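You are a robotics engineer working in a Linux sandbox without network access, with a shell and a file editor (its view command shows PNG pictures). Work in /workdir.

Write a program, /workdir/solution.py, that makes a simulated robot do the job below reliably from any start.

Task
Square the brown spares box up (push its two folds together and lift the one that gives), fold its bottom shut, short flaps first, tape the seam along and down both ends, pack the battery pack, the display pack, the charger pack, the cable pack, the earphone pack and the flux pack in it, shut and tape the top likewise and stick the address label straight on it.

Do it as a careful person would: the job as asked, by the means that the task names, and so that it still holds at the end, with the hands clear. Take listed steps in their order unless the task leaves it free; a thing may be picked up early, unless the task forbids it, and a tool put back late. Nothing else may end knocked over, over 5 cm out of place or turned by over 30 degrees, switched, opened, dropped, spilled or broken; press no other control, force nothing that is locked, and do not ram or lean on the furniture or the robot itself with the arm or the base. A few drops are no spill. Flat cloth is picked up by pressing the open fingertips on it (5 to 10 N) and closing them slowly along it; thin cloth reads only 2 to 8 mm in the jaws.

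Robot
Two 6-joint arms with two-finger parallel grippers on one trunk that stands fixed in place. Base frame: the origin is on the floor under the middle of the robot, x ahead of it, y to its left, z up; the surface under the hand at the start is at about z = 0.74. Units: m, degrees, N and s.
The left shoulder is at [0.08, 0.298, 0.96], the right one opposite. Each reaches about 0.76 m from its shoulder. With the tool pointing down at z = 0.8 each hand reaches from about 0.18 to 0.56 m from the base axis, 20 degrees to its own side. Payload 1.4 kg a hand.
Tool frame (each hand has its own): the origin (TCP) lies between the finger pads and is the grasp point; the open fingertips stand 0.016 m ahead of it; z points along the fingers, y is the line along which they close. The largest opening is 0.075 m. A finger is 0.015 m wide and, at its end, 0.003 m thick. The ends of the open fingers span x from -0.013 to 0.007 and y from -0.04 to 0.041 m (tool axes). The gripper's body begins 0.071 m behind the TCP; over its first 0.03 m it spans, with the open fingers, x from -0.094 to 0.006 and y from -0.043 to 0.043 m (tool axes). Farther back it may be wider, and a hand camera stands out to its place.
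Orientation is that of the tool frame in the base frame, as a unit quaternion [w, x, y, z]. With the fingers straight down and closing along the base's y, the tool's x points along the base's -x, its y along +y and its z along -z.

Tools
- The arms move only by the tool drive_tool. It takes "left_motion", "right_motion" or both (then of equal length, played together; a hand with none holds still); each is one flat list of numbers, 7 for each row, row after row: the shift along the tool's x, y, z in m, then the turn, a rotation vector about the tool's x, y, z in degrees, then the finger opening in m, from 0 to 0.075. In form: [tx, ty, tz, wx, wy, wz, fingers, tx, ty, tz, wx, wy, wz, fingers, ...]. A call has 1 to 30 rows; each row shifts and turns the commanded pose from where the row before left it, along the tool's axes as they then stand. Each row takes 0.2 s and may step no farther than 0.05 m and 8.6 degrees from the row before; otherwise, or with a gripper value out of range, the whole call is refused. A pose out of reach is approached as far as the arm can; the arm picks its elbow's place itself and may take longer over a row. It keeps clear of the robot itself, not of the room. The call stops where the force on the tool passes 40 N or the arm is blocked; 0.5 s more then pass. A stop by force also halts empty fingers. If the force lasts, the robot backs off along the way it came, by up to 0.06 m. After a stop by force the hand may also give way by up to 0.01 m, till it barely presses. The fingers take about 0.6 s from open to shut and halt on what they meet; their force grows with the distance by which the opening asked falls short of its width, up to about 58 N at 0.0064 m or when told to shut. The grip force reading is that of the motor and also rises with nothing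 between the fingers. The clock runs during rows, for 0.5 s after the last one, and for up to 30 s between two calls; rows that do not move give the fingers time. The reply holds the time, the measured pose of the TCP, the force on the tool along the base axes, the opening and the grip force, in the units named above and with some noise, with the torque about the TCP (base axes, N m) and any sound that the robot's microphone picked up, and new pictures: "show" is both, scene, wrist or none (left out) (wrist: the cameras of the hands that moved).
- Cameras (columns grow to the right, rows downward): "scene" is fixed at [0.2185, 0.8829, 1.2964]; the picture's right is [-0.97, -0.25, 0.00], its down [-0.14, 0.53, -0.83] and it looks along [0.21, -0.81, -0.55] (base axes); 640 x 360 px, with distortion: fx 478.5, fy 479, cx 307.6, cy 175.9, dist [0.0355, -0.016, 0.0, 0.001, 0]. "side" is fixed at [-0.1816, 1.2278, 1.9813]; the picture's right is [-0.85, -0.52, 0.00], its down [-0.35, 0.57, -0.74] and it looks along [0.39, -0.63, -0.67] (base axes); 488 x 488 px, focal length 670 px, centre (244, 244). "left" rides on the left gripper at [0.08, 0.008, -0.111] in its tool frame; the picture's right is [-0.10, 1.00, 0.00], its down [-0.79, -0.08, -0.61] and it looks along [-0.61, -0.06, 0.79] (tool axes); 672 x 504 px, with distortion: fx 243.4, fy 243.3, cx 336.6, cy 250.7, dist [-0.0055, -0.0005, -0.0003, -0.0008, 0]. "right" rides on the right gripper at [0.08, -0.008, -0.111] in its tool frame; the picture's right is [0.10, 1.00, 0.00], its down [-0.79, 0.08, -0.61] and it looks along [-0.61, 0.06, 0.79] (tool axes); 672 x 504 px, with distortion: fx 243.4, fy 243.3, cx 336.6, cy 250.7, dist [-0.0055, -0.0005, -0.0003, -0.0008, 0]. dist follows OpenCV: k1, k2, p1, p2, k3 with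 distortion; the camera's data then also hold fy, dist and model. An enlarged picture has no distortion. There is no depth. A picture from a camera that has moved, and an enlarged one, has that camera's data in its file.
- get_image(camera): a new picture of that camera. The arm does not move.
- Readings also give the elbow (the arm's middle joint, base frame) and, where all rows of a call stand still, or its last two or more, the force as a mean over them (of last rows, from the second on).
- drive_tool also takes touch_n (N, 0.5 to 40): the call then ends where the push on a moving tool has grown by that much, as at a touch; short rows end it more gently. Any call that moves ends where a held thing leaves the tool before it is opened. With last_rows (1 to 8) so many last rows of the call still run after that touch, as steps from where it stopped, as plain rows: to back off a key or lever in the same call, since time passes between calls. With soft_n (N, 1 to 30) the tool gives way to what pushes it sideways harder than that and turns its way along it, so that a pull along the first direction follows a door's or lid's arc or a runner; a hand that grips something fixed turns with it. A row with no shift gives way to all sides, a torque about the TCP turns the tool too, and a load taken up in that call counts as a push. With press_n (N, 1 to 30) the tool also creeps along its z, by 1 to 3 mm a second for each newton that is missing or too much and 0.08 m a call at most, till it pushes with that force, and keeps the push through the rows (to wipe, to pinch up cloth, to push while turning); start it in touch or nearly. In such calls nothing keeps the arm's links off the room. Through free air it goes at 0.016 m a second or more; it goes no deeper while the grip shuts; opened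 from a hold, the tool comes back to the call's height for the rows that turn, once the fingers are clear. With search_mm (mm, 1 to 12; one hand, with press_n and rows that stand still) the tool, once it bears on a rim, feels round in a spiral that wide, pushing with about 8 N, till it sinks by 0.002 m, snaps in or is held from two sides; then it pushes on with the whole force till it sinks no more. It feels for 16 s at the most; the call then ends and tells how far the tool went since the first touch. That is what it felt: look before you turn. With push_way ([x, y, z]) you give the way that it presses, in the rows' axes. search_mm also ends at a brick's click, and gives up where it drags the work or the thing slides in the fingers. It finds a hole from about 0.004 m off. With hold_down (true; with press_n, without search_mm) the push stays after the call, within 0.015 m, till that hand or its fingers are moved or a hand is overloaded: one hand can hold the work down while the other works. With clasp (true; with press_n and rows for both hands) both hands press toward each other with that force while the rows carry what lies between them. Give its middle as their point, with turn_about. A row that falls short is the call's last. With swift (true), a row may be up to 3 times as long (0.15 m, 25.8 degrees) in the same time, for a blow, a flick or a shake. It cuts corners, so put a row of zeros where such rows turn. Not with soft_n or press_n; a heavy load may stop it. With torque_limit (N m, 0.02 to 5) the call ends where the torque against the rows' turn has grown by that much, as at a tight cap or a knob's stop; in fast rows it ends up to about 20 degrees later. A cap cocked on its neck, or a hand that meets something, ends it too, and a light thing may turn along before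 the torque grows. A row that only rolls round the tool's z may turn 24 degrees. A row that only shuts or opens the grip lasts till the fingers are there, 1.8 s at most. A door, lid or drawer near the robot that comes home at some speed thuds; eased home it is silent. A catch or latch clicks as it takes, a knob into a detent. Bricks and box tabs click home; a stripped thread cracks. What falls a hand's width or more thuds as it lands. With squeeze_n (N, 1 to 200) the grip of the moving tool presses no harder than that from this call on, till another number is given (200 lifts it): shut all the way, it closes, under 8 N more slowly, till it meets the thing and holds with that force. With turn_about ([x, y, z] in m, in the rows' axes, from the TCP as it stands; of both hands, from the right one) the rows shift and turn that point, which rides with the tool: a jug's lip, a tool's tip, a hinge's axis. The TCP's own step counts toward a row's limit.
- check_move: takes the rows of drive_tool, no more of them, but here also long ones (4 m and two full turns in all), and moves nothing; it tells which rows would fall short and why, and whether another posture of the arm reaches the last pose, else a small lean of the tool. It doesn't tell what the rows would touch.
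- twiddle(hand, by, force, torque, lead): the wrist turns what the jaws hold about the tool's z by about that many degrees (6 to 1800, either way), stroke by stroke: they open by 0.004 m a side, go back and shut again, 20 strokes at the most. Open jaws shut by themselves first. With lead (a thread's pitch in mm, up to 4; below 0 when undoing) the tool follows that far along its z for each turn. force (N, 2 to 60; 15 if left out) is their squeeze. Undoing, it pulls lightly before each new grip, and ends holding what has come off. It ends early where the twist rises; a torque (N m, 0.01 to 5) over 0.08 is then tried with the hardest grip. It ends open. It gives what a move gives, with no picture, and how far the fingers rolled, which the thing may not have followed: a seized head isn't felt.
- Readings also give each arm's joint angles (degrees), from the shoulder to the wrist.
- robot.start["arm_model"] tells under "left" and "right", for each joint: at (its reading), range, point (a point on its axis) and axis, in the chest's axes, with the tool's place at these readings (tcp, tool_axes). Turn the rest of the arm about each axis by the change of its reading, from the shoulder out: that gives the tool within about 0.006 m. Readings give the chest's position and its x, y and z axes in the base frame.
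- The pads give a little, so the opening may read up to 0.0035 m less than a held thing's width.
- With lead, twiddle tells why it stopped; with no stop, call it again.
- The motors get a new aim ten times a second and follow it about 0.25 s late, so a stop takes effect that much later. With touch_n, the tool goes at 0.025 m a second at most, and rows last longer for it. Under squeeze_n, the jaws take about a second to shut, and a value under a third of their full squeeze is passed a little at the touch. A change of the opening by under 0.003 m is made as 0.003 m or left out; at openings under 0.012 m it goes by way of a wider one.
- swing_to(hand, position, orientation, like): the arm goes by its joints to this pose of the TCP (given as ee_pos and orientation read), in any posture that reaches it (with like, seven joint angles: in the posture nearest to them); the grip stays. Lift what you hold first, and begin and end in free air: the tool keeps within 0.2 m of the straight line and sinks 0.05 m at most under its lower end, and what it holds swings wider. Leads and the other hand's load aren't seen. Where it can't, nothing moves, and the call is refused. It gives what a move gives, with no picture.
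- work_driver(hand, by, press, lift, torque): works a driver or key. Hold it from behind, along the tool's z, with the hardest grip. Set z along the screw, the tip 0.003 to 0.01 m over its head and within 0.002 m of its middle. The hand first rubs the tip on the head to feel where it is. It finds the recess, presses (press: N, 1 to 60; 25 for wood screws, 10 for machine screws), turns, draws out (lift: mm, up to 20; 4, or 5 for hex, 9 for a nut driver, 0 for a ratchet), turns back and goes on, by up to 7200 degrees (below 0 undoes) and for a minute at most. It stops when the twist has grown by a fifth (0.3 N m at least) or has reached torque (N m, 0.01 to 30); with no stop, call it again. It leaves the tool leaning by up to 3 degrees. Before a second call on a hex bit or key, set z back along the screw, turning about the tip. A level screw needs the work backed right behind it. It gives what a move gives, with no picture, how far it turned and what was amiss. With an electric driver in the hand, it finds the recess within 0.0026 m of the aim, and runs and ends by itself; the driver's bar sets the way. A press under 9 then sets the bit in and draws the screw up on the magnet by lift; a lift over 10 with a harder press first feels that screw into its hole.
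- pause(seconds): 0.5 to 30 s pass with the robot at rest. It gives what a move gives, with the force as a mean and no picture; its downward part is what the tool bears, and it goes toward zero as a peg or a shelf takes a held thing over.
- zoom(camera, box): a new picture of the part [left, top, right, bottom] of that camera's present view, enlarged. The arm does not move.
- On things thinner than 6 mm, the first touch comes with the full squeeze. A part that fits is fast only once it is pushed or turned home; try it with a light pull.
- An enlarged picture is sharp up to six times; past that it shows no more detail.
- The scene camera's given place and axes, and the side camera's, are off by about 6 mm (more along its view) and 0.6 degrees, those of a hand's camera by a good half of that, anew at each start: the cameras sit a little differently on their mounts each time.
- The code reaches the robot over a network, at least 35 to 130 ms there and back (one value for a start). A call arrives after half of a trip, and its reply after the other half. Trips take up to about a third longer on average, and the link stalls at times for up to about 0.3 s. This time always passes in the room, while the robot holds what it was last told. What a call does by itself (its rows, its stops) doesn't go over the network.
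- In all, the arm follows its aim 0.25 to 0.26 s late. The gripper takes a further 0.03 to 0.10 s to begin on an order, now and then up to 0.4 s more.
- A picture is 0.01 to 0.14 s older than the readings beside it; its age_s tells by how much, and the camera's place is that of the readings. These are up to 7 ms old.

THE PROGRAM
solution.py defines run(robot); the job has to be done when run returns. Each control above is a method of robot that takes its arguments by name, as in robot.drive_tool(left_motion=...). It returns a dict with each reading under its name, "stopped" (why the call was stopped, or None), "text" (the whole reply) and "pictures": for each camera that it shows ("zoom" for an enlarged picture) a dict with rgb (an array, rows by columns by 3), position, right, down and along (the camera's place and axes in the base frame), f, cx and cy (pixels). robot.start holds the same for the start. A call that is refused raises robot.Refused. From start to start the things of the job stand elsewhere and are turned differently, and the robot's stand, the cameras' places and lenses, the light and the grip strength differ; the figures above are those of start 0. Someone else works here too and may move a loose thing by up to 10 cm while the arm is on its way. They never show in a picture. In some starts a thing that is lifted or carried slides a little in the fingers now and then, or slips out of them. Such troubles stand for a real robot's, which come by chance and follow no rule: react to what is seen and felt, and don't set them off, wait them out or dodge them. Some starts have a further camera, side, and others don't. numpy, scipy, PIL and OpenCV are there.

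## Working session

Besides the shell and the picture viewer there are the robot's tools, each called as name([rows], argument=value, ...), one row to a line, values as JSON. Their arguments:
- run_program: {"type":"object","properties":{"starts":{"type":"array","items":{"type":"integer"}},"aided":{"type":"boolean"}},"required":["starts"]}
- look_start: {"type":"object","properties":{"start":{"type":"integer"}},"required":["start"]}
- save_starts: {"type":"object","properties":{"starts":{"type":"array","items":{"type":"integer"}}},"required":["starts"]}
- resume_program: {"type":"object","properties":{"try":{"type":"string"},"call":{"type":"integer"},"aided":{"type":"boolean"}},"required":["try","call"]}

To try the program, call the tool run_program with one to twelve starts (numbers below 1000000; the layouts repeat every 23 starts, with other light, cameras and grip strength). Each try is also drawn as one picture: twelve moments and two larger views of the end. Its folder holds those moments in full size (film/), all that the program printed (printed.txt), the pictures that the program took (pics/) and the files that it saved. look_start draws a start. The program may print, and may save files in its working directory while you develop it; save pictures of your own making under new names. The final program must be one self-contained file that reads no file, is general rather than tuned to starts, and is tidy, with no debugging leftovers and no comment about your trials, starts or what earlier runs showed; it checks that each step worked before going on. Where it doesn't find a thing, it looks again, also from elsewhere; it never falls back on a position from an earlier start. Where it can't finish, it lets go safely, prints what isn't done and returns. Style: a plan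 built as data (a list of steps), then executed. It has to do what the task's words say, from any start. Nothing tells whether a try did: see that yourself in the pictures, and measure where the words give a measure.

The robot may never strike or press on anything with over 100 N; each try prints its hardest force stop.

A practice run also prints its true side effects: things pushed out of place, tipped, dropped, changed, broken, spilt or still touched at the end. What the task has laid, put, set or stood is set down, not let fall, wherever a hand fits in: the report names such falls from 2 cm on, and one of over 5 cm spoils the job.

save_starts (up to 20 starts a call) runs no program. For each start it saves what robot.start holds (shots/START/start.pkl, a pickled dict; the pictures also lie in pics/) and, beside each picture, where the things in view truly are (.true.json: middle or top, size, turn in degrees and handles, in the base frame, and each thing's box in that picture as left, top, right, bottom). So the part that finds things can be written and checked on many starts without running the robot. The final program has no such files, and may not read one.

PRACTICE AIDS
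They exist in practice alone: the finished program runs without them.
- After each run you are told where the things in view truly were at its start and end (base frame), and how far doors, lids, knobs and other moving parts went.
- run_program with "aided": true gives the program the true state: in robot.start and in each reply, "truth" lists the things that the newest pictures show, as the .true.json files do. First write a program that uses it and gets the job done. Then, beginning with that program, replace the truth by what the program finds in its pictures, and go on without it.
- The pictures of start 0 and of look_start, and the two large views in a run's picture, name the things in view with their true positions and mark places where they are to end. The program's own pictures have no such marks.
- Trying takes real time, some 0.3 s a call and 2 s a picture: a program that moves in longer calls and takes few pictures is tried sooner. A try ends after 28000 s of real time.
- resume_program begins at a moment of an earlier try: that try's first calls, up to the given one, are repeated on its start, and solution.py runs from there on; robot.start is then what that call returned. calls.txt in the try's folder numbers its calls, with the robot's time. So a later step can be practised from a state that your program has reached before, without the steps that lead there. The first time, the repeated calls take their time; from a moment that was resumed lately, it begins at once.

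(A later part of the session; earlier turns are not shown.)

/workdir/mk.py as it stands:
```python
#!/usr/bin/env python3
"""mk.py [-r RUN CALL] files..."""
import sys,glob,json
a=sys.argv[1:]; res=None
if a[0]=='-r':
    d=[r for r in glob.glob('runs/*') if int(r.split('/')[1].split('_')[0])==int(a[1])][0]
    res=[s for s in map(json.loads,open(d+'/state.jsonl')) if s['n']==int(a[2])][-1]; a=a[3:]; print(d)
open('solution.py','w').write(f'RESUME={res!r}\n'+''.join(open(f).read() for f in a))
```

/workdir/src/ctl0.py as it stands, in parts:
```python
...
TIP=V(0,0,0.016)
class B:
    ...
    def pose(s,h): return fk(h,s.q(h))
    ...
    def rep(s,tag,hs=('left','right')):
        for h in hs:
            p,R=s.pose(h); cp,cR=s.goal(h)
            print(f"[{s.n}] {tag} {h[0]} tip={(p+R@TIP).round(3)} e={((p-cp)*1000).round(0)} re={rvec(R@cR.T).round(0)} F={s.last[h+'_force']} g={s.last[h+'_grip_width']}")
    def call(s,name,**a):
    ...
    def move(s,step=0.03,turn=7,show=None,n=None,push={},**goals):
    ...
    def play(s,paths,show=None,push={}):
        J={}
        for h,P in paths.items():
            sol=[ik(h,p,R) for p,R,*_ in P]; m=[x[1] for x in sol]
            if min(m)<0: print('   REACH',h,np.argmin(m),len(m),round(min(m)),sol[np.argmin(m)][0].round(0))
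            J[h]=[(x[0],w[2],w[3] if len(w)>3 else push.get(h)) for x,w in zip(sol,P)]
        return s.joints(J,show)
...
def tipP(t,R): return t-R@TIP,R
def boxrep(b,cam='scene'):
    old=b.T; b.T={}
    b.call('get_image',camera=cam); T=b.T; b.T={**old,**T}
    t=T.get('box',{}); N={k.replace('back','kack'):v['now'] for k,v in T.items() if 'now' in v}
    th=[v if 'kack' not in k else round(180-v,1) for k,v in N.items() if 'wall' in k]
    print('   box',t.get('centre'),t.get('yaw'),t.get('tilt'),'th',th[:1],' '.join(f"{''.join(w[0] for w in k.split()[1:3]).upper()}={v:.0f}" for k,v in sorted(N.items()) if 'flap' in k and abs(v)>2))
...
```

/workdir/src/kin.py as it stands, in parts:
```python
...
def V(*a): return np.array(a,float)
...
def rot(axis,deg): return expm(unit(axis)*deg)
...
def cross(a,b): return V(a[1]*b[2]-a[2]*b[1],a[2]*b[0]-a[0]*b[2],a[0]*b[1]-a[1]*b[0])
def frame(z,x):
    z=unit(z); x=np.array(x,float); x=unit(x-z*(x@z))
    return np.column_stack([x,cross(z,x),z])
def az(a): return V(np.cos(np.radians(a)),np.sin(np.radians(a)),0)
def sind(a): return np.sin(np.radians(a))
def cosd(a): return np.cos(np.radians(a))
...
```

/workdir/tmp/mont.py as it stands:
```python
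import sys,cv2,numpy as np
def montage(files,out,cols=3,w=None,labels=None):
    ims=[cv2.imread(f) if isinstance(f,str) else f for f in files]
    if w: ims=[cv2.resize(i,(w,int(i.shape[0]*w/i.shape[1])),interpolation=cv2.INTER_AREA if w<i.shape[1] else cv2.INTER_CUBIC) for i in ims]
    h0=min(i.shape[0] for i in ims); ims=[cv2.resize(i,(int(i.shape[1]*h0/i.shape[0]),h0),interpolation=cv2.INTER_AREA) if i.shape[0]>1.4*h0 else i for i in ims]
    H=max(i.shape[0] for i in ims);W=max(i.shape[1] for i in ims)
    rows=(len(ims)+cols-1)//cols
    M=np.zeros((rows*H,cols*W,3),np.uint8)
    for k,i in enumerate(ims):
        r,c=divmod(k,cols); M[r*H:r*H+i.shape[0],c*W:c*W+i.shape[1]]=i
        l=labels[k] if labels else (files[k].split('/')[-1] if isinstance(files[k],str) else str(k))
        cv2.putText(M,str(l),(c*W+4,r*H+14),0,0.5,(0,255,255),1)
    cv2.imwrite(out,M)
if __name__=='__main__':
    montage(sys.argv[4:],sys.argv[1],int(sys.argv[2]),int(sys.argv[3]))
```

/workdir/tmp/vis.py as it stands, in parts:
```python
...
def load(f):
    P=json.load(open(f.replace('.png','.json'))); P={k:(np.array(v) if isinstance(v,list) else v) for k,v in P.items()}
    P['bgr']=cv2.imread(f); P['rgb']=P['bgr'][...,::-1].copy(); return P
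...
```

```bash
cd /workdir && cat src/ctl0.py && cat exp/e10.py exp/e12.py exp/e13.py && cat tmp/m.py tmp/vis.py
```

```text
BAND=V(0.25,1.0,0.8,1.12,1.05,0.75)
STIFF=np.radians(1)*V(80,80,80,10,10,10)
TIP=V(0,0,0.016)
class B:
    def __init__(s,robot):
        s.r=robot; s.last=robot.start; s.T={}; s.n=0; s.pics=[]
        s.load={h:None for h in SIDE}
        if RESUME:
            st=RESUME; s.n=st['n']; s.g=st['g']; s.T=st['T']; s.fixed=st['fixed']; s.last=st['last']
            s.aim={h:np.array(q) for h,q in st['aim'].items()}; s.want={h:np.array(q) for h,q in st['want'].items()}
            s.load={h:l and (l[0],np.array(l[1])) for h,l in st['load'].items()}
        else:
            s.fixed={c:{k:(v.tolist() if hasattr(v,'tolist') else v) for k,v in P.items() if k!='rgb'} for c,P in robot.start['pictures'].items()}
            s.aim={h:s.q(h) for h in SIDE}; s.want={h:s.q(h) for h in SIDE}; s.g={h:0.075 for h in SIDE}
        s.note(robot.start)
    def save(s):
        with open('state.jsonl','a') as f: f.write(json.dumps(dict(n=s.n,g=s.g,aim={h:q.tolist() for h,q in s.aim.items()},want={h:q.tolist() for h,q in s.want.items()},load={h:l and (l[0],l[1].tolist()) for h,l in s.load.items()},T=s.T,fixed=s.fixed,last={k:v for k,v in s.last.items() if k not in('pictures','text','truth','arm_model')}))+'\n')
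    def note(s,r):
        for t in r.get('truth',[]) or []: s.T[t['name'].replace('brown spares ','')]=t
    def q(s,h): return ik(h,np.array(s.last[h+'_ee_pos']),quat2R(s.last[h+'_orientation']))[0]*0.5+0.5*six(s.last[h+'_joint angles'])
    def pose(s,h): return fk(h,s.q(h))
    def goal(s,h): return fk(h,s.want[h])
    def rep(s,tag,hs=('left','right')):
        for h in hs:
            p,R=s.pose(h); cp,cR=s.goal(h)
            print(f"[{s.n}] {tag} {h[0]} tip={(p+R@TIP).round(3)} e={((p-cp)*1000).round(0)} re={rvec(R@cR.T).round(0)} F={s.last[h+'_force']} g={s.last[h+'_grip_width']}")
    def call(s,name,**a):
        s.n+=1; r=getattr(s.r,name)(**a); s.note(r)
        if 'left_ee_pos' in r: s.last=r
        if name!='zoom':
            ex=[l for l in r['text'].split('\n') if not l.startswith(('left','right','chest','clock','taken','stops so far'))]
            if ex: print('   TEXT',ex)
        for c,P in (r.get('pictures') or {}).items():
            cam=a.get('camera',c)
            with open('shots.pkl','ab') as f: pickle.dump(dict(P,cam=cam,n=s.n,q={h:s.q(h) for h in SIDE},aim=dict(s.aim),g={h:s.last[h+'_grip_width'] for h in SIDE},truth=r.get('truth')),f)
        s.save()
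        return r
    def zoom(s,cam,p,half):
        if cam in SIDE:
            t,R=s.pose(cam); sg=SIDE[cam]
            P=dict(position=t+R@V(0.08,0.008*sg,-0.111),right=R@V(-0.1*sg,1,0),down=R@V(-0.79,-0.08*sg,-0.61),along=R@V(-0.61,-0.06*sg,0.79),f=243.4,cx=336.6,cy=250.7); w,hh=672,504
        else: P={k:np.array(v) for k,v in s.fixed[cam].items()}; hh,w=(360,640) if cam=='scene' else (488,488)
        d=np.array(p)-P['position']; z=d@P['along']; u=P['cx']+P['f']*(d@P['right'])/z; v=P['cy']+P['f']*(d@P['down'])/z
        a=min(max(P['f']*half/z,w/12),w/2-1); b=a*hh/w
        u=np.clip(u,a,w-a); v=np.clip(v,b,hh-b)
        return s.call('zoom',camera=cam,box=[int(u-a),int(v-b),int(u+a),int(v+b)])
    def move(s,step=0.03,turn=7,show=None,n=None,push={},**goals):
        N=1
        for h,(p,R,*g) in goals.items():
            p0,R0=s.goal(h)
            N=max(N,int(np.ceil(np.linalg.norm(np.array(p)-p0)/step)),int(np.ceil(np.linalg.norm(rvec(R0.T@R))/turn)))
        if n: N=n
        paths={}
        for h,(p,R,*g) in goals.items():
            p0,R0=s.goal(h); rv=rvec(R0.T@R)
            paths[h]=[(p0+(np.array(p)-p0)*k/N,R0@expm(rv*k/N),g[0] if g else s.g[h]) for k in range(1,N+1)]
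        return s.play(paths,show,push)
    def play(s,paths,show=None,push={}):
        J={}
        for h,P in paths.items():
            sol=[ik(h,p,R) for p,R,*_ in P]; m=[x[1] for x in sol]
            if min(m)<0: print('   REACH',h,np.argmin(m),len(m),round(min(m)),sol[np.argmin(m)][0].round(0))
            J[h]=[(x[0],w[2],w[3] if len(w)>3 else push.get(h)) for x,w in zip(sol,P)]
        return s.joints(J,show)
    def swing(s,show=None,**goals):
        N=max(int(np.abs(q-s.want[h]).max()/6)+1 for h,q in goals.items())
        return s.joints({h:[(s.want[h]+(q-s.want[h])*k/N,s.g[h],None) for k in range(1,N+1)] for h,q in goals.items()},show)
    def joints(s,J,show=None,**kw):
        A={}
        for h,P in J.items():
            at=s.q(h); lead=None; A[h]=[]
            for q,g,f in P:
                ff=np.zeros(6)
                if s.load[h]: ff+=torques(h,q,s.load[h][1],s.load[h][0]*Z)/STIFF
                if f is not None: ff+=torques(h,q,f[0],f[1])/STIFF
                go=np.abs(q-at)>0.08
                lead=np.where(go,BAND*0.95*np.sign(q-at),0 if lead is None else lead); at=np.where(go,q,at)
                A[h].append((np.clip(q+lead+ff,LO+0.3,HI-0.3),g))
            s.want[h]=P[-1][0]
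        return s.send(A,show,**kw)
    def send(s,A,show=None,**kw):
        rows={h:[] for h in A}; aims={h:[] for h in A}; prev=dict(s.aim)
        for k in range(len(next(iter(A.values())))):
            m=1
            for h in A:
                (p0,R0),(p,R)=fk(h,prev[h]),fk(h,A[h][k][0])
                m=max(m,int(np.linalg.norm(p-p0)/0.045)+1,int(np.linalg.norm(rvec(R0.T@R))/8)+1)
            for h in A:
                q0=prev[h]
                for i in range(1,m+1):
                    q=q0+(A[h][k][0]-q0)*i/m; (p0,R0),(p,R)=fk(h,prev[h]),fk(h,q)
                    rows[h].append([*(R0.T@(p-p0)),*rvec(R0.T@R),A[h][k][1]]); aims[h].append(q); prev[h]=q
        N=len(next(iter(rows.values())))
        for i in range(0,N,30):
            a=dict(kw)
            for h in A:
                a[h+'_motion']=[float(v) for r in rows[h][i:i+30] for v in r]; s.aim[h]=aims[h][i:i+30][-1]; s.g[h]=rows[h][i:i+30][-1][6]
            if show and i+30>=N: a['show']=show
            s.call('drive_tool',**a)
            if s.last['stopped']:
                print('   STOP',s.last['stopped'])
                for h in SIDE: s.aim[h]=s.q(h); s.want[h]=s.q(h)
                s.save(); break
        return s.last
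    def grip(s,h,g,show=None,**kw): return s.send({h:[(s.aim[h],g)]*2},show,**kw)
    def trim(s,*hs,show=None):
        """feeds the remaining joint errors back"""
        A={}
        for h in hs:
            e=s.want[h]-s.q(h); A[h]=[(s.aim[h]+e,s.g[h])]*2
        return s.send(A,show)
def tipP(t,R): return t-R@TIP,R
def boxrep(b,cam='scene'):
    old=b.T; b.T={}
    b.call('get_image',camera=cam); T=b.T; b.T={**old,**T}
    t=T.get('box',{}); N={k.replace('back','kack'):v['now'] for k,v in T.items() if 'now' in v}
    th=[v if 'kack' not in k else round(180-v,1) for k,v in N.items() if 'wall' in k]
    print('   box',t.get('centre'),t.get('yaw'),t.get('tilt'),'th',th[:1],' '.join(f"{''.join(w[0] for w in k.split()[1:3]).upper()}={v:.0f}" for k,v in sorted(N.items()) if 'flap' in k and abs(v)>2))
ROLLER=V(0.1415,-0.0505,0)
def grasp(beta,gx=-0.07,flip=False):
    z=V(sind(beta),0,-cosd(beta)); x=V(-cosd(beta),0,-sind(beta))
    return V(gx,-0.018,-0.009),frame(z,-x if flip else x)
def gunR(d,n):
    gx=-Z*cosd(n)+d*sind(n); gy=-Z*sind(n)-d*cosd(n)
    return np.column_stack([gx,gy,cross(gx,gy)])
def tool(G,roller,Rg): return roller+Rg@(G[0]-ROLLER),Rg@G[1]
def boxframe(b):
    t=b.T['box']; c=V(*t['centre']); c[2]=0.74; u=az(t['yaw']); return c,u,cross(Z,u)
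def crack(b,aL=35):
    c,u,v=boxframe(b)
    RL=frame(-Z*cosd(aL)+u*sind(aL),-v); RR=frame(-Z+0.05*v,-v)
    tip=lambda h: b.pose(h)[0]+b.pose(h)[1]@TIP
    L=c-0.125*u; Rr=c+0.278*u
    b.move(left=(*tipP(L+0.08*Z,RL),0),right=(*tipP(Rr+0.08*Z,RR),0))
    b.move(left=tipP(L+0.015*Z,RL),right=tipP(Rr+0.015*Z,RR),step=0.015)
    b.move(left=tipP(L-0.002*Z,RL),right=tipP(Rr-0.002*Z,RR),step=0.005)
    zl,zr=tip('left')[2]-0.74,tip('right')[2]-0.74
    b.move(left=tipP(L+(zl+0.001)*Z,RL),right=tipP(Rr+(zr+0.003)*Z,RR),step=0.005)
    L=c-0.112*u+zl*Z; Rr=c+0.264*u+(zr+0.003)*Z
    b.move(left=tipP(L+0.001*Z,RL),right=tipP(Rr,RR),step=0.005)
    def sq(F,z,n,d=0):
        b.move(n=n,left=tipP(L,RL),right=tipP(Rr+z*Z-d*u,RR),push=dict(left=(TIP,F*u-(4+0.3*F)*Z),right=(TIP,-F*u+(0.4+F*-z/0.37)*Z)))
    sq(6,0,2); sq(6,0.03,4)
    for F in (15,28):
        sq(F,0.03,3); b.rep(F,['right']); boxrep(b)
    def arc(ths,Fs,out=0):
        P=[(*tipP(Rr+0.15*((cosd(t)-1)*u+(sind(t)-0.035)*Z)+out*u,RR),0,(TIP,-F*(u*cosd(t*0.4)+Z*sind(t*0.4)))) for t,F in zip(ths,Fs)]
        Q=[(*tipP(L,RL),0,(TIP,F*u-7*Z)) for F in Fs]
        b.play(dict(left=Q,right=P))
    ths=np.arange(14,96,4.); arc(ths,np.interp(ths,[14,25,60,95],[22,12,6,5])); b.rep('arc'); boxrep(b)
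    b.call('pause',seconds=2)
    ths=np.arange(90,30,-6.); arc(ths,np.interp(ths,[30,60,90],[-6,0,2])); boxrep(b)
    arc([34],[0],0.06); boxrep(b)
    return zl,zr
def square(b,zl,zr):
    c,u,v=boxframe(b)
    RL=lambda a: frame(-Z*cosd(a)+u*sind(a),-v)
    g=0.03
    def notch(th,pre,a=None):
        a=a if a is not None else np.interp(th,[0,90,145],[45,40,22])
        z=-Z*cosd(a)-u*sind(a); e=u*cosd(a)-Z*sind(a); w=cosd(th)*u+sind(th)*Z
        K=c+0.11*u+(0.0035+zr)*Z+0.15*w+0.0035*Z+0.0035*u
        G=g+0.003
        up=K-u*G*(cosd(a)+sind(a)/np.tan(np.radians(max(th,90-a))))
        mid=up+e*G/2
        dg=unit(c-0.11*u-K)
        return (*tipP(mid+pre*dg,frame(z+0.15*v,-v)),g)
    th0=b.T['box left wall']['now']
    if th0<10: return
    b.move(left=tipP(c-0.112*u+(zl-0.006)*Z,RL(45)),right=notch(th0,-0.05))
    b.move(right=notch(th0,0.01),step=0.008); b.rep('nest'); boxrep(b)
    b.play(dict(right=[notch(t,0.012) for t in np.arange(th0,116,4)])); b.rep('116'); boxrep(b)
    p,R,_=notch(116,0.012); b.move(right=(p-0.005*Z,R))
    b.move(left=tipP(c-0.112*u+(zl+0.003)*Z,RL(45))); b.move(left=tipP(c-0.26*u+0.09*Z,RL(45)),step=0.02); boxrep(b)
    def press(t):
        p,R,_=notch(t,0.006); return p-0.007*Z,R,g
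    b.play(dict(right=[press(t) for t in np.arange(116,146,3)])); b.rep('145',['right']); boxrep(b)
    b.call('pause',seconds=7)
    b.play(dict(right=[press(t) for t in np.arange(142,100,-4)]+[notch(t,0) for t in (100,96,92)]+[notch(90,-d) for d in(0.02,0.04,0.06)])); boxrep(b)
def run(robot):
    b=B(robot); zl,zr=crack(b); square(b,zl,zr)
def boxframe(b):
    t=b.T['box']; c=V(*t['centre']); c[2]=0.74; u=az(t['yaw']); return c,u,cross(Z,u)
def run(robot):
    b=B(robot); c,u,v=boxframe(b)
    def H(s): return frame(s*u*0.75-0.62*Z+0.3*v,-v)
    m=c+0.0785*Z-0.033*v
    def both(m,gap,F=0,**k):
        b.move(left=(*tipP(m-(0.1135+gap)*u,H(1)),0),right=(*tipP(m+(0.1135+gap)*u,H(-1)),0),push=dict(left=(TIP,F*u),right=(TIP,-F*u)),**k)
    both(m+0.03*Z,0.04); both(m,0.012,step=0.02); both(m,0,step=0.005); both(m,0,4,n=3); b.rep('clasp'); boxrep(b)
    for z in(0.03,0.06,0.09,0.12): both(m+z*Z,0,4,step=0.01); boxrep(b)
    b.rep('up'); b.zoom('side',m+0.1*Z,0.3)
    both(m+0.12*Z,0,2,n=3); boxrep(b);both(m+0.12*Z,0,0.5,n=3); boxrep(b)
def look(b):
    b.T={k:v for k,v in b.T.items() if not k.startswith('box')}; b.call('get_image',camera='side'); T=dict(b.T); boxrep(b); b.T={**T,**b.T}
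def part(b,side,end):
    for k in (f'box {side} {end} flap',f'box {side} wall'):
        if k in b.T: return V(*b.T[k]['centre'])
def run(robot):
    b=B(robot); u=az(-90); v=cross(Z,u)
    def H(s): return frame(s*u*0.75-0.62*Z+0.3*v,-v)
    def both(m,gap,F=0,**k):
        b.move(left=(*tipP(m-(0.1135+gap)*u,H(1)),0),right=(*tipP(m+(0.1135+gap)*u,H(-1)),0),push=dict(left=(TIP,F*u),right=(TIP,-F*u)),**k)
    m=V(0.40,0.03,0.9385); both(m,0,4,step=0.02); m[2]=0.74+0.124+0.033-0.002; both(m,0,4,step=0.01); both(m,0.03,step=0.01)
    look(b); L=part(b,'left','bottom'); R=part(b,'right','bottom'); print(L,R)
    hinge=0.74+0.124+0.045; c=(L+R)/2; c[2]=hinge; u=unit((R-L)*V(1,1,0)); v=cross(Z,u)
    th=b.T['box right wall']['now']
    def P(s,d,z,g,skew=0,w=0):
        R=rot(Z,skew)@frame(-Z+0.3*v,-v); return (*tipP(c+s*d*u+z*Z+w*v,R),g)
    b.move(left=P(-1,0.16,0.1,0.07),right=P(1,0.16,0.1,0.07))
    sk=90-th
    b.move(left=P(-1,0.111,0.1,0.07,sk),right=P(1,0.111,0.1,0.07,sk))
    b.move(left=P(-1,0.111,0.045,0.07,sk),right=P(1,0.111,0.045,0.07,sk),step=0.015)
    b.move(left=P(-1,0.111,0.045,0,sk),right=P(1,0.111,0.045,0,sk),n=4); b.rep('pinch'); look(b)
    c=V(0.40,0.03,hinge); u=az(-85); v=cross(Z,u)
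    b.move(left=P(-1,0.111,0.055,0),right=P(1,0.111,0.055,0),step=0.01); look(b)
    b.move(left=P(-1,0.111,0.055,0,-62),right=P(1,0.111,0.055,0,-62),turn=5); b.rep('skew'); look(b)
    b.call('pause',seconds=5)
    b.move(left=P(-1,0.111,0.055,0),right=P(1,0.111,0.055,0),turn=5); b.move(left=P(-1,0.111,0.044,0),right=P(1,0.111,0.044,0),step=0.005); look(b)
    b.move(right=P(1,0.111,0.044,0.07),n=3); b.move(right=P(1,0.111,0.1,0.07)); look(b)
#!/usr/bin/env python3
"""m.py RUN cols width [indices|all|name filters]: montage of a run's pictures (after the start's)"""
import sys,glob,os
sys.path.insert(0,'/workdir/tmp')
from mont import montage
if os.path.exists('tmp/m.png'): os.remove('tmp/m.png')
run=sys.argv[1]
runs=sorted(glob.glob('runs/*'),key=lambda r:int(r.split('/')[1].split('_')[0]))
d=runs[int(run)] if run.startswith('-') else [r for r in runs if int(r.split('/')[1].split('_')[0])==int(run)][0]
F=[f for f in sorted(glob.glob(d+'/pics/*.png')) if not os.path.basename(f).startswith('000')]
sel=sys.argv[4:]
if sel and sel[0]=='film': 
    F=sorted(glob.glob(d+'/film/*.png')); sel=sel[1:]
elif sel and sel[0]=='own':
    F=sorted(f for f in glob.glob(d+'/*.png')+glob.glob(d+'/*.jpg') if 'film' not in f); sel=sel[1:]
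out=[]
for s in sel or ['all']:
    if s=='all': out+=F
    elif ':' in s: a,b=s.split(':'); out+=F[int(a) if a else None:int(b) if b else None]
    elif s.lstrip('-').isdigit(): out.append(F[int(s)])
    else: out+=[f for f in F if s in os.path.basename(f)]
print(d,len(F),len(out))
montage(out,'tmp/m.png',int(sys.argv[2]),int(sys.argv[3]),[f'{F.index(f)}:{os.path.basename(f)[:-4]}' for f in out])
exec(open('/workdir/src/kin.py').read())
def load(f):
    P=json.load(open(f.replace('.png','.json'))); P={k:(np.array(v) if isinstance(v,list) else v) for k,v in P.items()}
    P['bgr']=cv2.imread(f); P['rgb']=P['bgr'][...,::-1].copy(); return P
def proj(P,X):
    d=np.asarray(X)-P['position']; z=d@P['along']; x=d@P['right']/z; y=d@P['down']/z
    if 'dist' in P:
        k1,k2,p1,p2,k3=P['dist']; r2=x*x+y*y; k=1+k1*r2+k2*r2**2+k3*r2**3
        x,y=x*k+2*p1*x*y+p2*(r2+2*x*x),y*k+p1*(r2+2*y*y)+2*p2*x*y
    return np.stack([P['cx']+P['f']*x,P['cy']+P.get('fy',P['f'])*y],-1)
def rect(P,o,ex,ey,xr,yr,res=0.00025,grid=0.01):
    xs=np.arange(*xr,res); ys=np.arange(yr[1],yr[0],-res)
    G=o+xs[None,:,None]*ex+ys[:,None,None]*ey; uv=proj(P,G).astype(np.float32)
    im=cv2.remap(P['bgr'],uv[...,0],uv[...,1],cv2.INTER_CUBIC)
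    if grid:
        ov=im.copy()
        for x in np.arange(np.ceil(xr[0]/grid)*grid,xr[1],grid):
            u=int(round((x-xr[0])/res)); cv2.line(ov,(u,0),(u,9999),(255,255,0),1); cv2.putText(im,f'{x*1000:.0f}',(u-8,10),0,0.33,(255,0,0))
        for y in np.arange(np.ceil(yr[0]/grid)*grid,yr[1],grid):
            v=int(round((yr[1]-y)/res)); cv2.line(ov,(0,v),(9999,v),(255,255,0),1); cv2.putText(im,f'{y*1000:.0f}',(0,v+3),0,0.33,(255,0,0))
        im=cv2.addWeighted(im,0.75,ov,0.25,0)
    return im
import glob
def rundir(n,start=None):
    return [r for r in sorted(glob.glob('/workdir/runs/*')) if int(r.split('/')[-1].split('_')[0])==n and (start is None or r.endswith(f'start{start}'))][0]
def shots(n,start=None):
    out=[]
    with open(rundir(n,start)+'/shots.pkl','rb') as f:
        while True:
            try: out.append(pickle.load(f))
            except EOFError: break
    for P in out: P['bgr']=P['rgb'][...,::-1].copy()
    return out
import sys; sys.path.insert(0,'/workdir/tmp')
from mont import montage
```

View /workdir/start0/pics/000_scene.png

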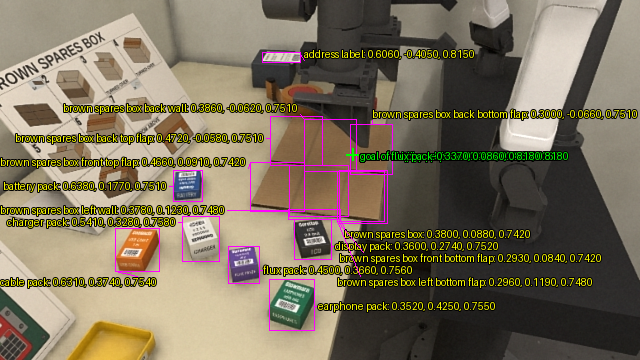

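```bash
cd /workdir && cat runs/028_start12/printed.txt | cut -c1-200; cat runs/028_start12/calls.txt | tail -30 | cut -c1-120; python3 tmp/m.py 28 3 480; cat shots/12/pics/*side*.true.json | python3 -c "
import json,sys
d=json.load(sys.stdin)
for t in (d if isinstance(d,list) else d.get('things',d)): print({k:v for k,v in t.items() if k!='box'})
" | cut -c1-260
```

```text
   box [0.337, 0.036, 0.864] -76.0 90 th [70.7] 
[0.386 0.139 0.946] [ 0.44  -0.078  0.946]
[54] pinch l tip=[0.383 0.141 0.954] e=[-3.  3.  0.] re=[ 0.  1. -0.] F=[3.8, -0.8, 1.2] g=0.0025
[54] pinch r tip=[ 0.444 -0.077  0.951] e=[ 4.  0. -3.] re=[-0. -0. -1.] F=[0.8, -1.5, 0.2] g=0.0027
   box [0.347, -0.01, 0.864] -67.0 90 th [99.7] LB=2 RB=3
   box [0.32, 0.022, 0.873] -77.0 90 th [82.7] 
[60] skew l tip=[0.387 0.131 0.965] e=[-3. -9.  1.] re=[-2.  1.  3.] F=[-3.5, -2.4, -2.3] g=0.0027
[60] skew r tip=[ 0.41  -0.072  0.962] e=[ 0.  9. -2.] re=[ 1. -1.  1.] F=[-6.5, -0.9, -3.9] g=0.0025
   box [0.351, 0.096, 0.876] -79.0 91 th [24.0] RB=-3
   box [0.32, 0.024, 0.865] -78.0 90 th [84.1] 
   box [0.32, 0.024, 0.865] -78.0 90 th [83.4] 
42 63.3 s drive_tool
43 63.5 s get_image
44 64.9 s drive_tool
45 65.0 s get_image
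46 67.7 s drive_tool
47 69.3 s drive_tool
48 70.7 s drive_tool
49 70.8 s get_image
50 71.0 s get_image
51 73.4 s drive_tool
52 74.6 s drive_tool
53 76.1 s drive_tool
54 77.6 s drive_tool
55 77.7 s get_image
56 77.8 s get_image
57 79.4 s drive_tool
58 79.6 s get_image
59 79.7 s get_image
60 82.9 s drive_tool
61 83.0 s get_image
62 83.2 s get_image
63 88.8 s pause
64 92.0 s drive_tool
65 93.2 s drive_tool
66 93.3 s get_image
67 93.4 s get_image
68 94.7 s drive_tool
69 95.7 s drive_tool
70 95.8 s get_image
71 95.9 s get_image
runs/028_start12 13 13
{'name': 'brown spares box', 'centre': [0.317, 0.166, 0.742], 'size': [0.22, 0.096, 0.004], 'yaw': -85.0, 'tilt': 0, 'foot_top_z': [0.74, 0.743]}
{'name': 'battery pack', 'centre': [0.385, 0.516, 0.751], 'size': [0.05, 0.07, 0.022], 'yaw': 157.0, 'tilt': 0, 'foot_top_z': [0.74, 0.762]}
{'name': 'brown spares box inside', 'top': [0.275, 0.163, 0.818], 'size': [0.208, 0.138], 'yaw': -85.0}
{'name': 'display pack', 'centre': [0.605, 0.454, 0.752], 'size': [0.05, 0.068, 0.024], 'yaw': -148.0, 'tilt': 0, 'foot_top_z': [0.74, 0.764]}
{'name': 'charger pack', 'centre': [0.411, 0.372, 0.758], 'size': [0.046, 0.06, 0.036], 'yaw': 83.0, 'tilt': 0, 'foot_top_z': [0.74, 0.776]}
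{'name': 'cable pack', 'centre': [0.555, 0.154, 0.754], 'size': [0.042, 0.072, 0.028], 'yaw': -22.0, 'tilt': 0, 'foot_top_z': [0.74, 0.768]}
{'name': 'earphone pack', 'centre': [0.569, 0.302, 0.755], 'size': [0.048, 0.056, 0.03], 'yaw': 152.0, 'tilt': 0, 'foot_top_z': [0.74, 0.77]}
{'name': 'flux pack', 'centre': [0.527, 0.069, 0.756], 'size': [0.042, 0.042, 0.032], 'yaw': 2.0, 'tilt': 0, 'foot_top_z': [0.74, 0.772]}
{'name': 'address label', 'centre': [0.509, -0.354, 0.815], 'size': [0.076, 0.114, 0.0], 'yaw': -93.0, 'tilt': 0, 'foot_top_z': [0.814, 0.816]}
{'name': 'brown spares box left bottom flap', 'centre': [0.232, 0.194, 0.748], 'handles': [[0.204, 0.168, 0.749]], 'moves': 'turns', 'axis': [0.09, -1.0, 0.03], 'pivot': [0.27, 0.197, 0.748], 'now': 0.0, 'shut_open': [90.0, 0.0]}
{'name': 'brown spares box left wall', 'centre': [0.314, 0.201, 0.748], 'moves': 'turns', 'axis': [-1.0, -0.09, 0.0], 'pivot': [0.32, 0.127, 0.749], 'now': 2.0, 'shut_open': [90.0, 0.0]}
{'name': 'brown spares box front bottom flap', 'centre': [0.231, 0.159, 0.742], 'handles': [[0.198, 0.192, 0.742]], 'moves': 'turns', 'axis': [-0.09, 1.0, 0.0], 'pivot': [0.269, 0.162, 0.742], 'now': 0.0, 'shut_open': [90.0, 0.0]}
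{'name': 'brown spares box left top flap', 'centre': [0.396, 0.209, 0.748], 'handles': [[0.426, 0.211, 0.748]], 'moves': 'turns', 'axis': [-0.09, 1.0, -0.03], 'pivot': [0.358, 0.205, 0.748], 'now': 0.0, 'shut_open': [90.0, 0.0]}
{'name': 'label feeder', 'centre': [0.535, -0.355, 0.777], 'size': [0.12, 0.118, 0.075], 'yaw': -93.0, 'tilt': 0, 'foot_top_z': [0.74, 0.815]}
{'name': 'brown spares box front top flap', 'centre': [0.403, 0.174, 0.742], 'handles': [[0.433, 0.177, 0.742]], 'moves': 'turns', 'axis': [0.09, -1.0, 0.0], 'pivot': [0.365, 0.171, 0.742], 'now': 0.0, 'shut_open': [90.0, 0.0]}
{'name': 'red tape gun', 'centre': [0.489, -0.195, 0.769], 'size': [0.307, 0.125, 0.058], 'yaw': 7.0, 'tilt': 0, 'foot_top_z': [0.74, 0.798], 'handles': [[0.398, -0.224, 0.769]]}
```

View /workdir/tmp/m.png

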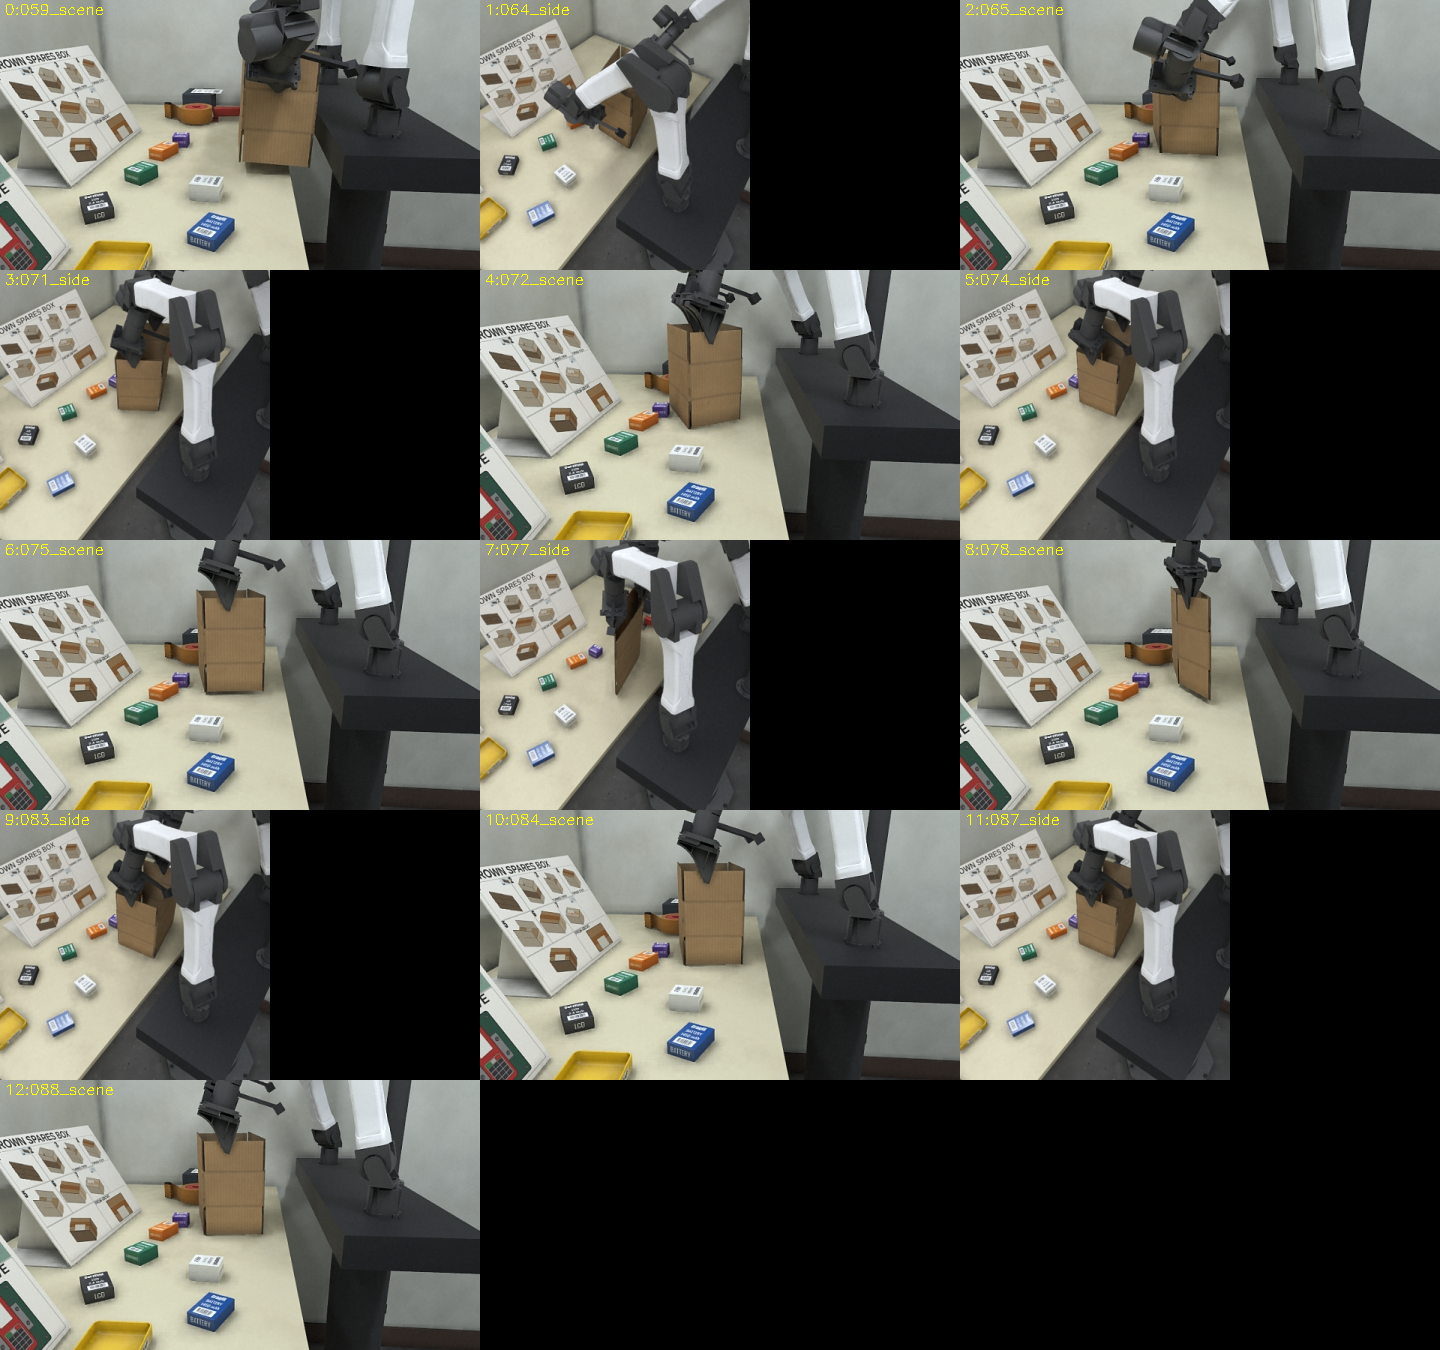

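```bash
cd /workdir && python3 - <<'E'
import sys; sys.path.insert(0,'tmp')
exec(open('tmp/vis.py').read())
import glob,json
for s in range(23):
    T={}
    for f in glob.glob(f'shots/{s}/pics/*.true.json'):
        d=json.load(open(f))
        for t in (d if isinstance(d,list) else d.get('things',d)): T[t['name']]=t
    f=lambda n:(T[n]['centre'][:2],T[n]['yaw']) if n in T else None
    print(s,'box',f('brown spares box'),'gun',f('red tape gun'),'label',f('address label'), 'side' if glob.glob(f'shots/{s}/pics/*side.png') else '')
E
```

```text
0 box ([0.38, 0.088], -88.0) gun None label ([0.606, -0.405], -83.0) side
1 box ([0.335, 0.049], -59.0) gun None label ([0.488, -0.451], -92.0) side
2 box ([0.46, 0.017], -59.0) gun None label ([0.71, -0.43], -81.0) side
3 box ([0.339, 0.038], -88.0) gun None label ([0.495, -0.447], -90.0) side
4 box ([0.382, 0.133], -104.0) gun None label ([0.613, -0.255], -118.0) side
5 box ([0.396, 0.024], -79.0) gun None label ([0.593, -0.452], -92.0) side
6 box ([0.329, 0.084], -84.0) gun None label ([0.579, -0.451], -86.0) side
7 box ([0.36, 0.105], -90.0) gun None label ([0.495, -0.397], -90.0) side
8 box ([0.319, 0.105], -85.0) gun None label ([0.555, -0.403], -92.0) side
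9 box ([0.521, 0.133], -98.0) gun ([0.514, -0.197], 1.0) label ([0.657, -0.348], -91.0) side
10 box ([0.411, 0.144], -104.0) gun None label ([0.483, -0.401], -95.0) side
11 box ([0.432, 0.141], -84.0) gun None label ([0.673, -0.353], -82.0) side
12 box ([0.317, 0.166], -85.0) gun ([0.489, -0.195], 7.0) label ([0.509, -0.354], -93.0) side
13 box ([0.46, 0.155], -90.0) gun None label ([0.595, -0.347], -90.0) side
14 box ([0.488, 0.125], -71.0) gun None label ([0.717, -0.316], -119.0) side
15 box ([0.291, 0.045], -82.0) gun None label ([0.622, -0.381], -114.0) side
16 box ([0.34, 0.038], -90.0) gun None label ([0.569, -0.453], -94.0) side
17 box ([0.321, 0.142], -90.0) gun None label ([0.473, -0.356], -89.0) side
18 box ([0.331, 0.179], -78.0) gun None label ([0.548, -0.346], -91.0) side
19 box ([0.457, 0.088], -102.0) gun None label ([0.623, -0.401], -93.0) side
20 box None gun None label ([0.313, -0.404], -88.0) side
21 box ([0.392, 0.034], -55.0) gun None label ([0.67, -0.432], -58.0) side
22 box ([0.46, 0.005], -90.0) gun None label ([0.595, -0.497], -90.0) side
```

```bash
cd /workdir && cat exp/e3.py; cat > exp/h.py <<'E'
def look(b,pic=False):
    b.T={k:v for k,v in b.T.items() if not k.startswith('box')}; b.call('get_image',camera='side'); T=dict(b.T); boxrep(b); b.T={**T,**b.T}
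    t=b.T.get('box inside')
    if t: print('   inside',t['top'],t['yaw'])
def tip(b,h): p,R=b.pose(h); return p+R@TIP
E
cat > exp/e14.py <<'E'
def run(robot):
    b=B(robot)
    hinge=0.909; c=V(0.42,0.03,hinge); u=az(-72); v=cross(Z,u)
    def P(s,d,z,g,skew=0,w=0):
        R=rot(Z,skew)@frame(-Z+0.3*v,-v); return (*tipP(c+s*d*u+z*Z+w*v,R),g)
    b.move(left=P(-1,0.111,0.055,0),right=P(1,0.111,0.055,0),step=0.01)
    b.move(left=P(-1,0.111,0.055,0,62),right=P(1,0.111,0.055,0,62),turn=5); b.rep('skew'); look(b)
    b.call('pause',seconds=5)
    b.move(left=P(-1,0.111,0.055,0,5),right=P(1,0.111,0.055,0,5),turn=5); b.move(left=P(-1,0.111,0.044,0,5),right=P(1,0.111,0.044,0,5),step=0.005); look(b)
    b.move(left=P(-1,0.111,0.044,0.04),right=P(1,0.111,0.044,0.04),n=3); b.move(left=P(-1,0.111,0.1,0.04),right=P(1,0.111,0.1,0.04)); look(b)
    t=b.T['box inside']; c=V(*t['top']); c[2]=hinge; u=az(t['yaw']); u*=-np.sign(u[1]); v=cross(Z,u)
    def F(s,phi,r,tilt=28,out=0):
        R=frame(-Z*cosd(tilt)-s*u*sind(tilt),s*u)
        return (*tipP(c+s*u*(0.11+out-r*sind(phi))+Z*r*cosd(phi),R),0.075)
    b.move(left=F(-1,0,0.1,out=0.03),right=F(1,0,0.1,out=0.03))
    b.move(left=F(-1,0,0.06,out=0.025),right=F(1,0,0.06,out=0.025)); b.rep('pre'); look(b)
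    for a,e in((0,45),(45,90),(90,136)):
        ph=np.arange(a,e,7.5)+7.5
        b.play({h:[F(s,p,np.interp(p,[0,60,140],[0.06,0.058,0.05])) for p in ph] for h,s in(('left',-1),('right',1))}); b.rep(e); look(b)
    b.call('pause',seconds=6)
    b.play({h:[F(s,p,0.05) for p in (130,115,100,85,70,55,40)] for h,s in(('left',-1),('right',1))}); look(b)
    b.move(left=F(-1,0,0.1,out=0.03),right=F(1,0,0.1,out=0.03)); look(b)
E
./mk.py -r 28 54 src/kin.py src/ctl0.py exp/h.py exp/e14.py
```

```text
def run(robot):
    b=B(robot); H='right'
    c=V(0.489,-0.195,0.769); Rg=rot(Z,7)
    G=grasp(0); p,R=c+Rg@G[0],Rg@G[1]
    b.move(right=(p+0.08*Z,R),left=(V(0.30,0.25,0.95),DOWN))
    b.move(right=(p,R),step=0.01); b.settle(H,p,R,1); b.grip(H,0); b.rep('grip',[H])
    b.move(right=(p+0.12*Z,R))
    c=V(0.38,-0.24,0.769); Rg=rot(Z,-75); p,R=c+Rg@G[0],Rg@G[1]
    b.move(right=(p+0.12*Z,R)); b.move(right=(p+0.06*Z,R)); b.settle(H,p+0.03*Z,R,1); b.rep('hov',[H])
    b.move(right=(p,R),step=0.006); b.rep('down',[H]); b.grip(H,0.06)
    b.move(right=(p+0.09*Z,R),show='wrist')
    t=b.T['red tape gun']; c=V(*t['centre']); Rg=rot(Z,t['yaw'])
    G=grasp(0,-0.05,True); p,R=c+Rg@G[0],Rg@G[1]
    b.move(right=(p+0.09*Z,DOWN)); b.move(right=(p+0.09*Z,R))
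    b.move(right=(p,R),step=0.01); b.settle(H,p,R,1); b.grip(H,0); b.rep('grip',[H])
    b.move(right=(p+0.16*Z,R)); b.rep('lift',[H])
    d=az(100); r0=V(0.56,-0.22,0.752)
    P=lambda r,n: tool(G,r,gunR(d,n))
    b.move(right=P(r0+0.12*Z,-40),left=(V(0.40,0.10,0.86),frame(V(0.3,-0.3,-0.6),-Z))); b.rep('up')
    b.settle(H,*P(r0+0.03*Z,-40),2); b.rep('hover',[H])
    o,O=b.off(H)
    def go(r,n,tag,**k):
        p,R=P(r,n); b.move(right=(p+o,O@R),step=0.008,turn=3,**k); b.rep(tag,[H])
        m,M=b.pose(H); Rg=M@G[1].T; print('     roller',m+Rg@(ROLLER-G[0]),'n',np.degrees(np.arctan2(-Rg[2,1],-Rg[2,0])).round(1),b.last['right_torque'])
    go(r0,-40,'touch'); go(r0-0.03*Z,-40,'press'); b.zoom('scene',r0+0.04*d+0.04*Z,0.14); b.zoom('left',r0+0.04*d+0.04*Z,0.14)
    for s in(0.03,0.06,0.09): go(r0-0.03*Z+s*d,-40,'drag')
    b.zoom('scene',r0+0.04*d+0.04*Z,0.14); b.zoom('left',r0+0.04*d+0.04*Z,0.14)
    go(r0+0.03*Z+0.11*d,-40,'lift')
    b.zoom('scene',r0+0.04*d+0.04*Z,0.14); b.zoom('left',r0+0.04*d+0.04*Z,0.14)
runs/028_start12
```

resume_program(try="028_start12", call=54, aided=true)

```text
start 12: the program ran to its end; ended at 118 s after 33 calls; force stops 0; side effects: none; picture: runs/029_start12/film.png
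truly, at the start (base frame, m): brown spares box middle [0.317, 0.166, 0.742], turned -85.0 degrees; battery pack middle [0.385, 0.516, 0.751], turned 157.0 degrees; brown spares box inside top [0.275, 0.163, 0.818], turned -85.0 degrees; display pack middle [0.605, 0.454, 0.752], turned -148.0 degrees; charger pack middle [0.411, 0.372, 0.758], turned 83.0 degrees; cable pack middle [0.555, 0.154, 0.754], turned -22.0 degrees; earphone pack middle [0.569, 0.302, 0.755], turned 152.0 degrees; flux pack middle [0.527, 0.069, 0.756], turned 2.0 degrees; address label middle [0.509, -0.354, 0.815], turned -93.0 degrees; brown spares box left bottom flap middle [0.232, 0.194, 0.748], turned to 0.0 degrees (shut 90.0, open 0.0); brown spares box left wall middle [0.314, 0.201, 0.748], turned to 2.0 degrees (shut 90.0, open 0.0); brown spares box front bottom flap middle [0.231, 0.159, 0.742], turned to 0.0 degrees (shut 90.0, open 0.0); brown spares box left top flap middle [0.396, 0.209, 0.748], turned to 0.0 degrees (shut 90.0, open 0.0); label feeder middle [0.535, -0.355, 0.777], turned -93.0 degrees; brown spares box front top flap middle [0.403, 0.174, 0.742], turned to 0.0 degrees (shut 90.0, open 0.0); red tape gun middle [0.489, -0.195, 0.769], turned 7.0 degrees
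truly, at the end (base frame, m): brown spares box middle [0.332, -0.007, 0.864], turned -67.0 degrees; battery pack middle [0.385, 0.516, 0.751], turned 157.0 degrees; display pack middle [0.605, 0.454, 0.752], turned -148.0 degrees; charger pack middle [0.412, 0.375, 0.758], turned 83.0 degrees; cable pack middle [0.555, 0.154, 0.754], turned -22.0 degrees; earphone pack middle [0.569, 0.302, 0.755], turned 152.0 degrees; flux pack middle [0.527, 0.069, 0.756], turned 2.0 degrees; address label middle [0.509, -0.354, 0.815], turned -93.0 degrees; brown spares box left bottom flap middle [0.367, 0.113, 0.941], turned to 32.0 degrees (shut 90.0, open 0.0); brown spares box right bottom flap middle [0.435, -0.058, 0.941], turned to 31.2 degrees (shut 90.0, open 0.0); brown spares box left wall middle [0.357, 0.131, 0.864], turned to 94.2 degrees (shut 90.0, open 0.0); brown spares box back bottom flap middle [0.47, 0.063, 0.95], turned to -1.5 degrees (shut 90.0, open 0.0); brown spares box right wall middle [0.444, -0.075, 0.864], turned to 94.2 degrees (shut 90.0, open 0.0); brown spares box front bottom flap middle [0.331, -0.008, 0.95], turned to -1.5 degrees (shut 90.0, open 0.0); brown spares box back wall middle [0.469, 0.062, 0.864], turned to 85.8 degrees (shut 90.0, open 0.0); brown spares box left top flap middle [0.358, 0.13, 0.782], turned to 1.3 degrees (shut 90.0, open 0.0)
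truly, parts that move: brown spares box left bottom flap turns from 90 (shut) to 0 (open) degrees: 0 at the start, 0 to 57 on the way, 32 at the end; brown spares box left wall turns from 90 (shut) to 0 (open) degrees: 2 at the start, 2 to 135 on the way, 94.2 at the end; brown spares box front bottom flap turns from 90 (shut) to 0 (open) degrees: 0 at the start, -8.6 to 1.2 on the way, -1.5 at the end; brown spares box left top flap turns from 90 (shut) to 0 (open) degrees: 0 at the start, 0 to 1.3 on the way, 1.3 at the end; brown spares box front top flap turns from 90 (shut) to 0 (open) degrees: 0 at the start, 0 to 0 on the way, 0 at the end; brown spares box right bottom flap turns from 90 (shut) to 0 (open) degrees: -0 at the start, -0 to 56.5 on the way, 31.2 at the end; brown spares box right wall turns from 90 (shut) to 0 (open) degrees: 83.1 at the start, 70.7 to 135 on the way, 94.2 at the end; brown spares box right top flap turns from 90 (shut) to 0 (open) degrees: -0 at the start, -0 to -0 on the way, -0 at the end
[56] skew l tip=[0.365 0.138 0.965] e=[-19.   3.   1.] re=[ 0.  4. -2.] F=[-7.1, 2.7, -2.9] g=0.0025
[56] skew r tip=[ 0.469 -0.08   0.966] e=[14. -4.  2.] re=[ 0. -2. -4.] F=[-4.0, -2.7, -3.7] g=0.0027
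   box [0.401, -0.048, 0.879] -57.0 90 th [135.0] KB=-2 LB=5 RB=4
   inside [0.465, -0.006, 0.921] -58.0
   box [0.347, 0.0, 0.864] -63.0 90 th [86.8] 
   inside [0.416, 0.034, 0.906] -63.0
   box [0.347, 0.0, 0.864] -63.0 90 th [86.8] 
   inside [0.416, 0.034, 0.906] -63.0
   REACH right 14 15 -34 [ 21.  51.  24. 108.  62. -97.]
   REACH right 0 2 -18 [ 21.  53.  24. 106.  62. -97.]
[69] pre l tip=[0.352 0.157 0.968] e=[-2.  3. -1.] re=[0. 1. 0.] F=[-0.6, 1.8, 1.5] g=0.0745
[69] pre r tip=[ 0.533 -0.061  0.967] e=[61. 27.  4.] re=[  6. -15.  -0.] F=[-6.2, -2.8, -2.5] g=0.0745
   box [0.347, 0.0, 0.864] -63.0 90 th [86.8] 
   REACH right 0 6 -14 [ 25.  55.  24. 102.  62. -92.]
[72] 45 l tip=[0.368 0.121 0.946] e=[-16.  24.  -4.] re=[5. 3. 2.] F=[-6.6, 7.8, -0.1] g=0.0745
[72] 45 r tip=[ 0.5   -0.031  0.953] e=[50. -5.  3.] re=[  1. -11.  -1.] F=[8.1, -3.0, 2.6] g=0.0745
   box [0.346, -0.007, 0.864] -65.0 90 th [94.3] LB=22 RB=33
   REACH right 0 6 -4 [ 30.  52.  35.  92.  62. -86.]
[75] 90 l tip=[0.372 0.108 0.936] e=[-19.  24.  27.] re=[3. 2. 2.] F=[-3.8, 9.2, 22.8] g=0.0745
[75] 90 r tip=[ 0.478 -0.033  0.945] e=[ 35. -19.  36.] re=[ 1. -9. -3.] F=[9.3, -4.1, 12.5] g=0.075
   box [0.335, -0.012, 0.864] -70.0 90 th [98.8] FB=-6 KB=-6 LB=44 RB=45
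[78] 136 l tip=[0.38  0.104 0.924] e=[-1.  0. 54.] re=[-5. -3.  1.] F=[-6.0, 11.0, 25.6] g=0.0745
[78] 136 r tip=[ 0.492 -0.027  0.935] e=[37.  8. 65.] re=[  7. -11.  -2.] F=[-1.3, -5.1, 18.7] g=0.075
   box [0.341, -0.01, 0.864] -70.0 90 th [98.2] FB=-9 KB=-8 LB=56 RB=56
   REACH right 6 7 -7 [ 28.  53.  32.  95.  62. -88.]
   box [0.331, -0.009, 0.864] -68.0 90 th [95.1] LB=41 RB=39
   REACH right 2 3 -34 [ 21.  51.  24. 108.  62. -97.]
   box [0.332, -0.007, 0.864] -67.0 90 th [94.2] LB=32 RB=31
```

```bash
cd /workdir && python3 tmp/m.py 29 4 400 1 6:16
```

```text
runs/029_start12 18 11
```

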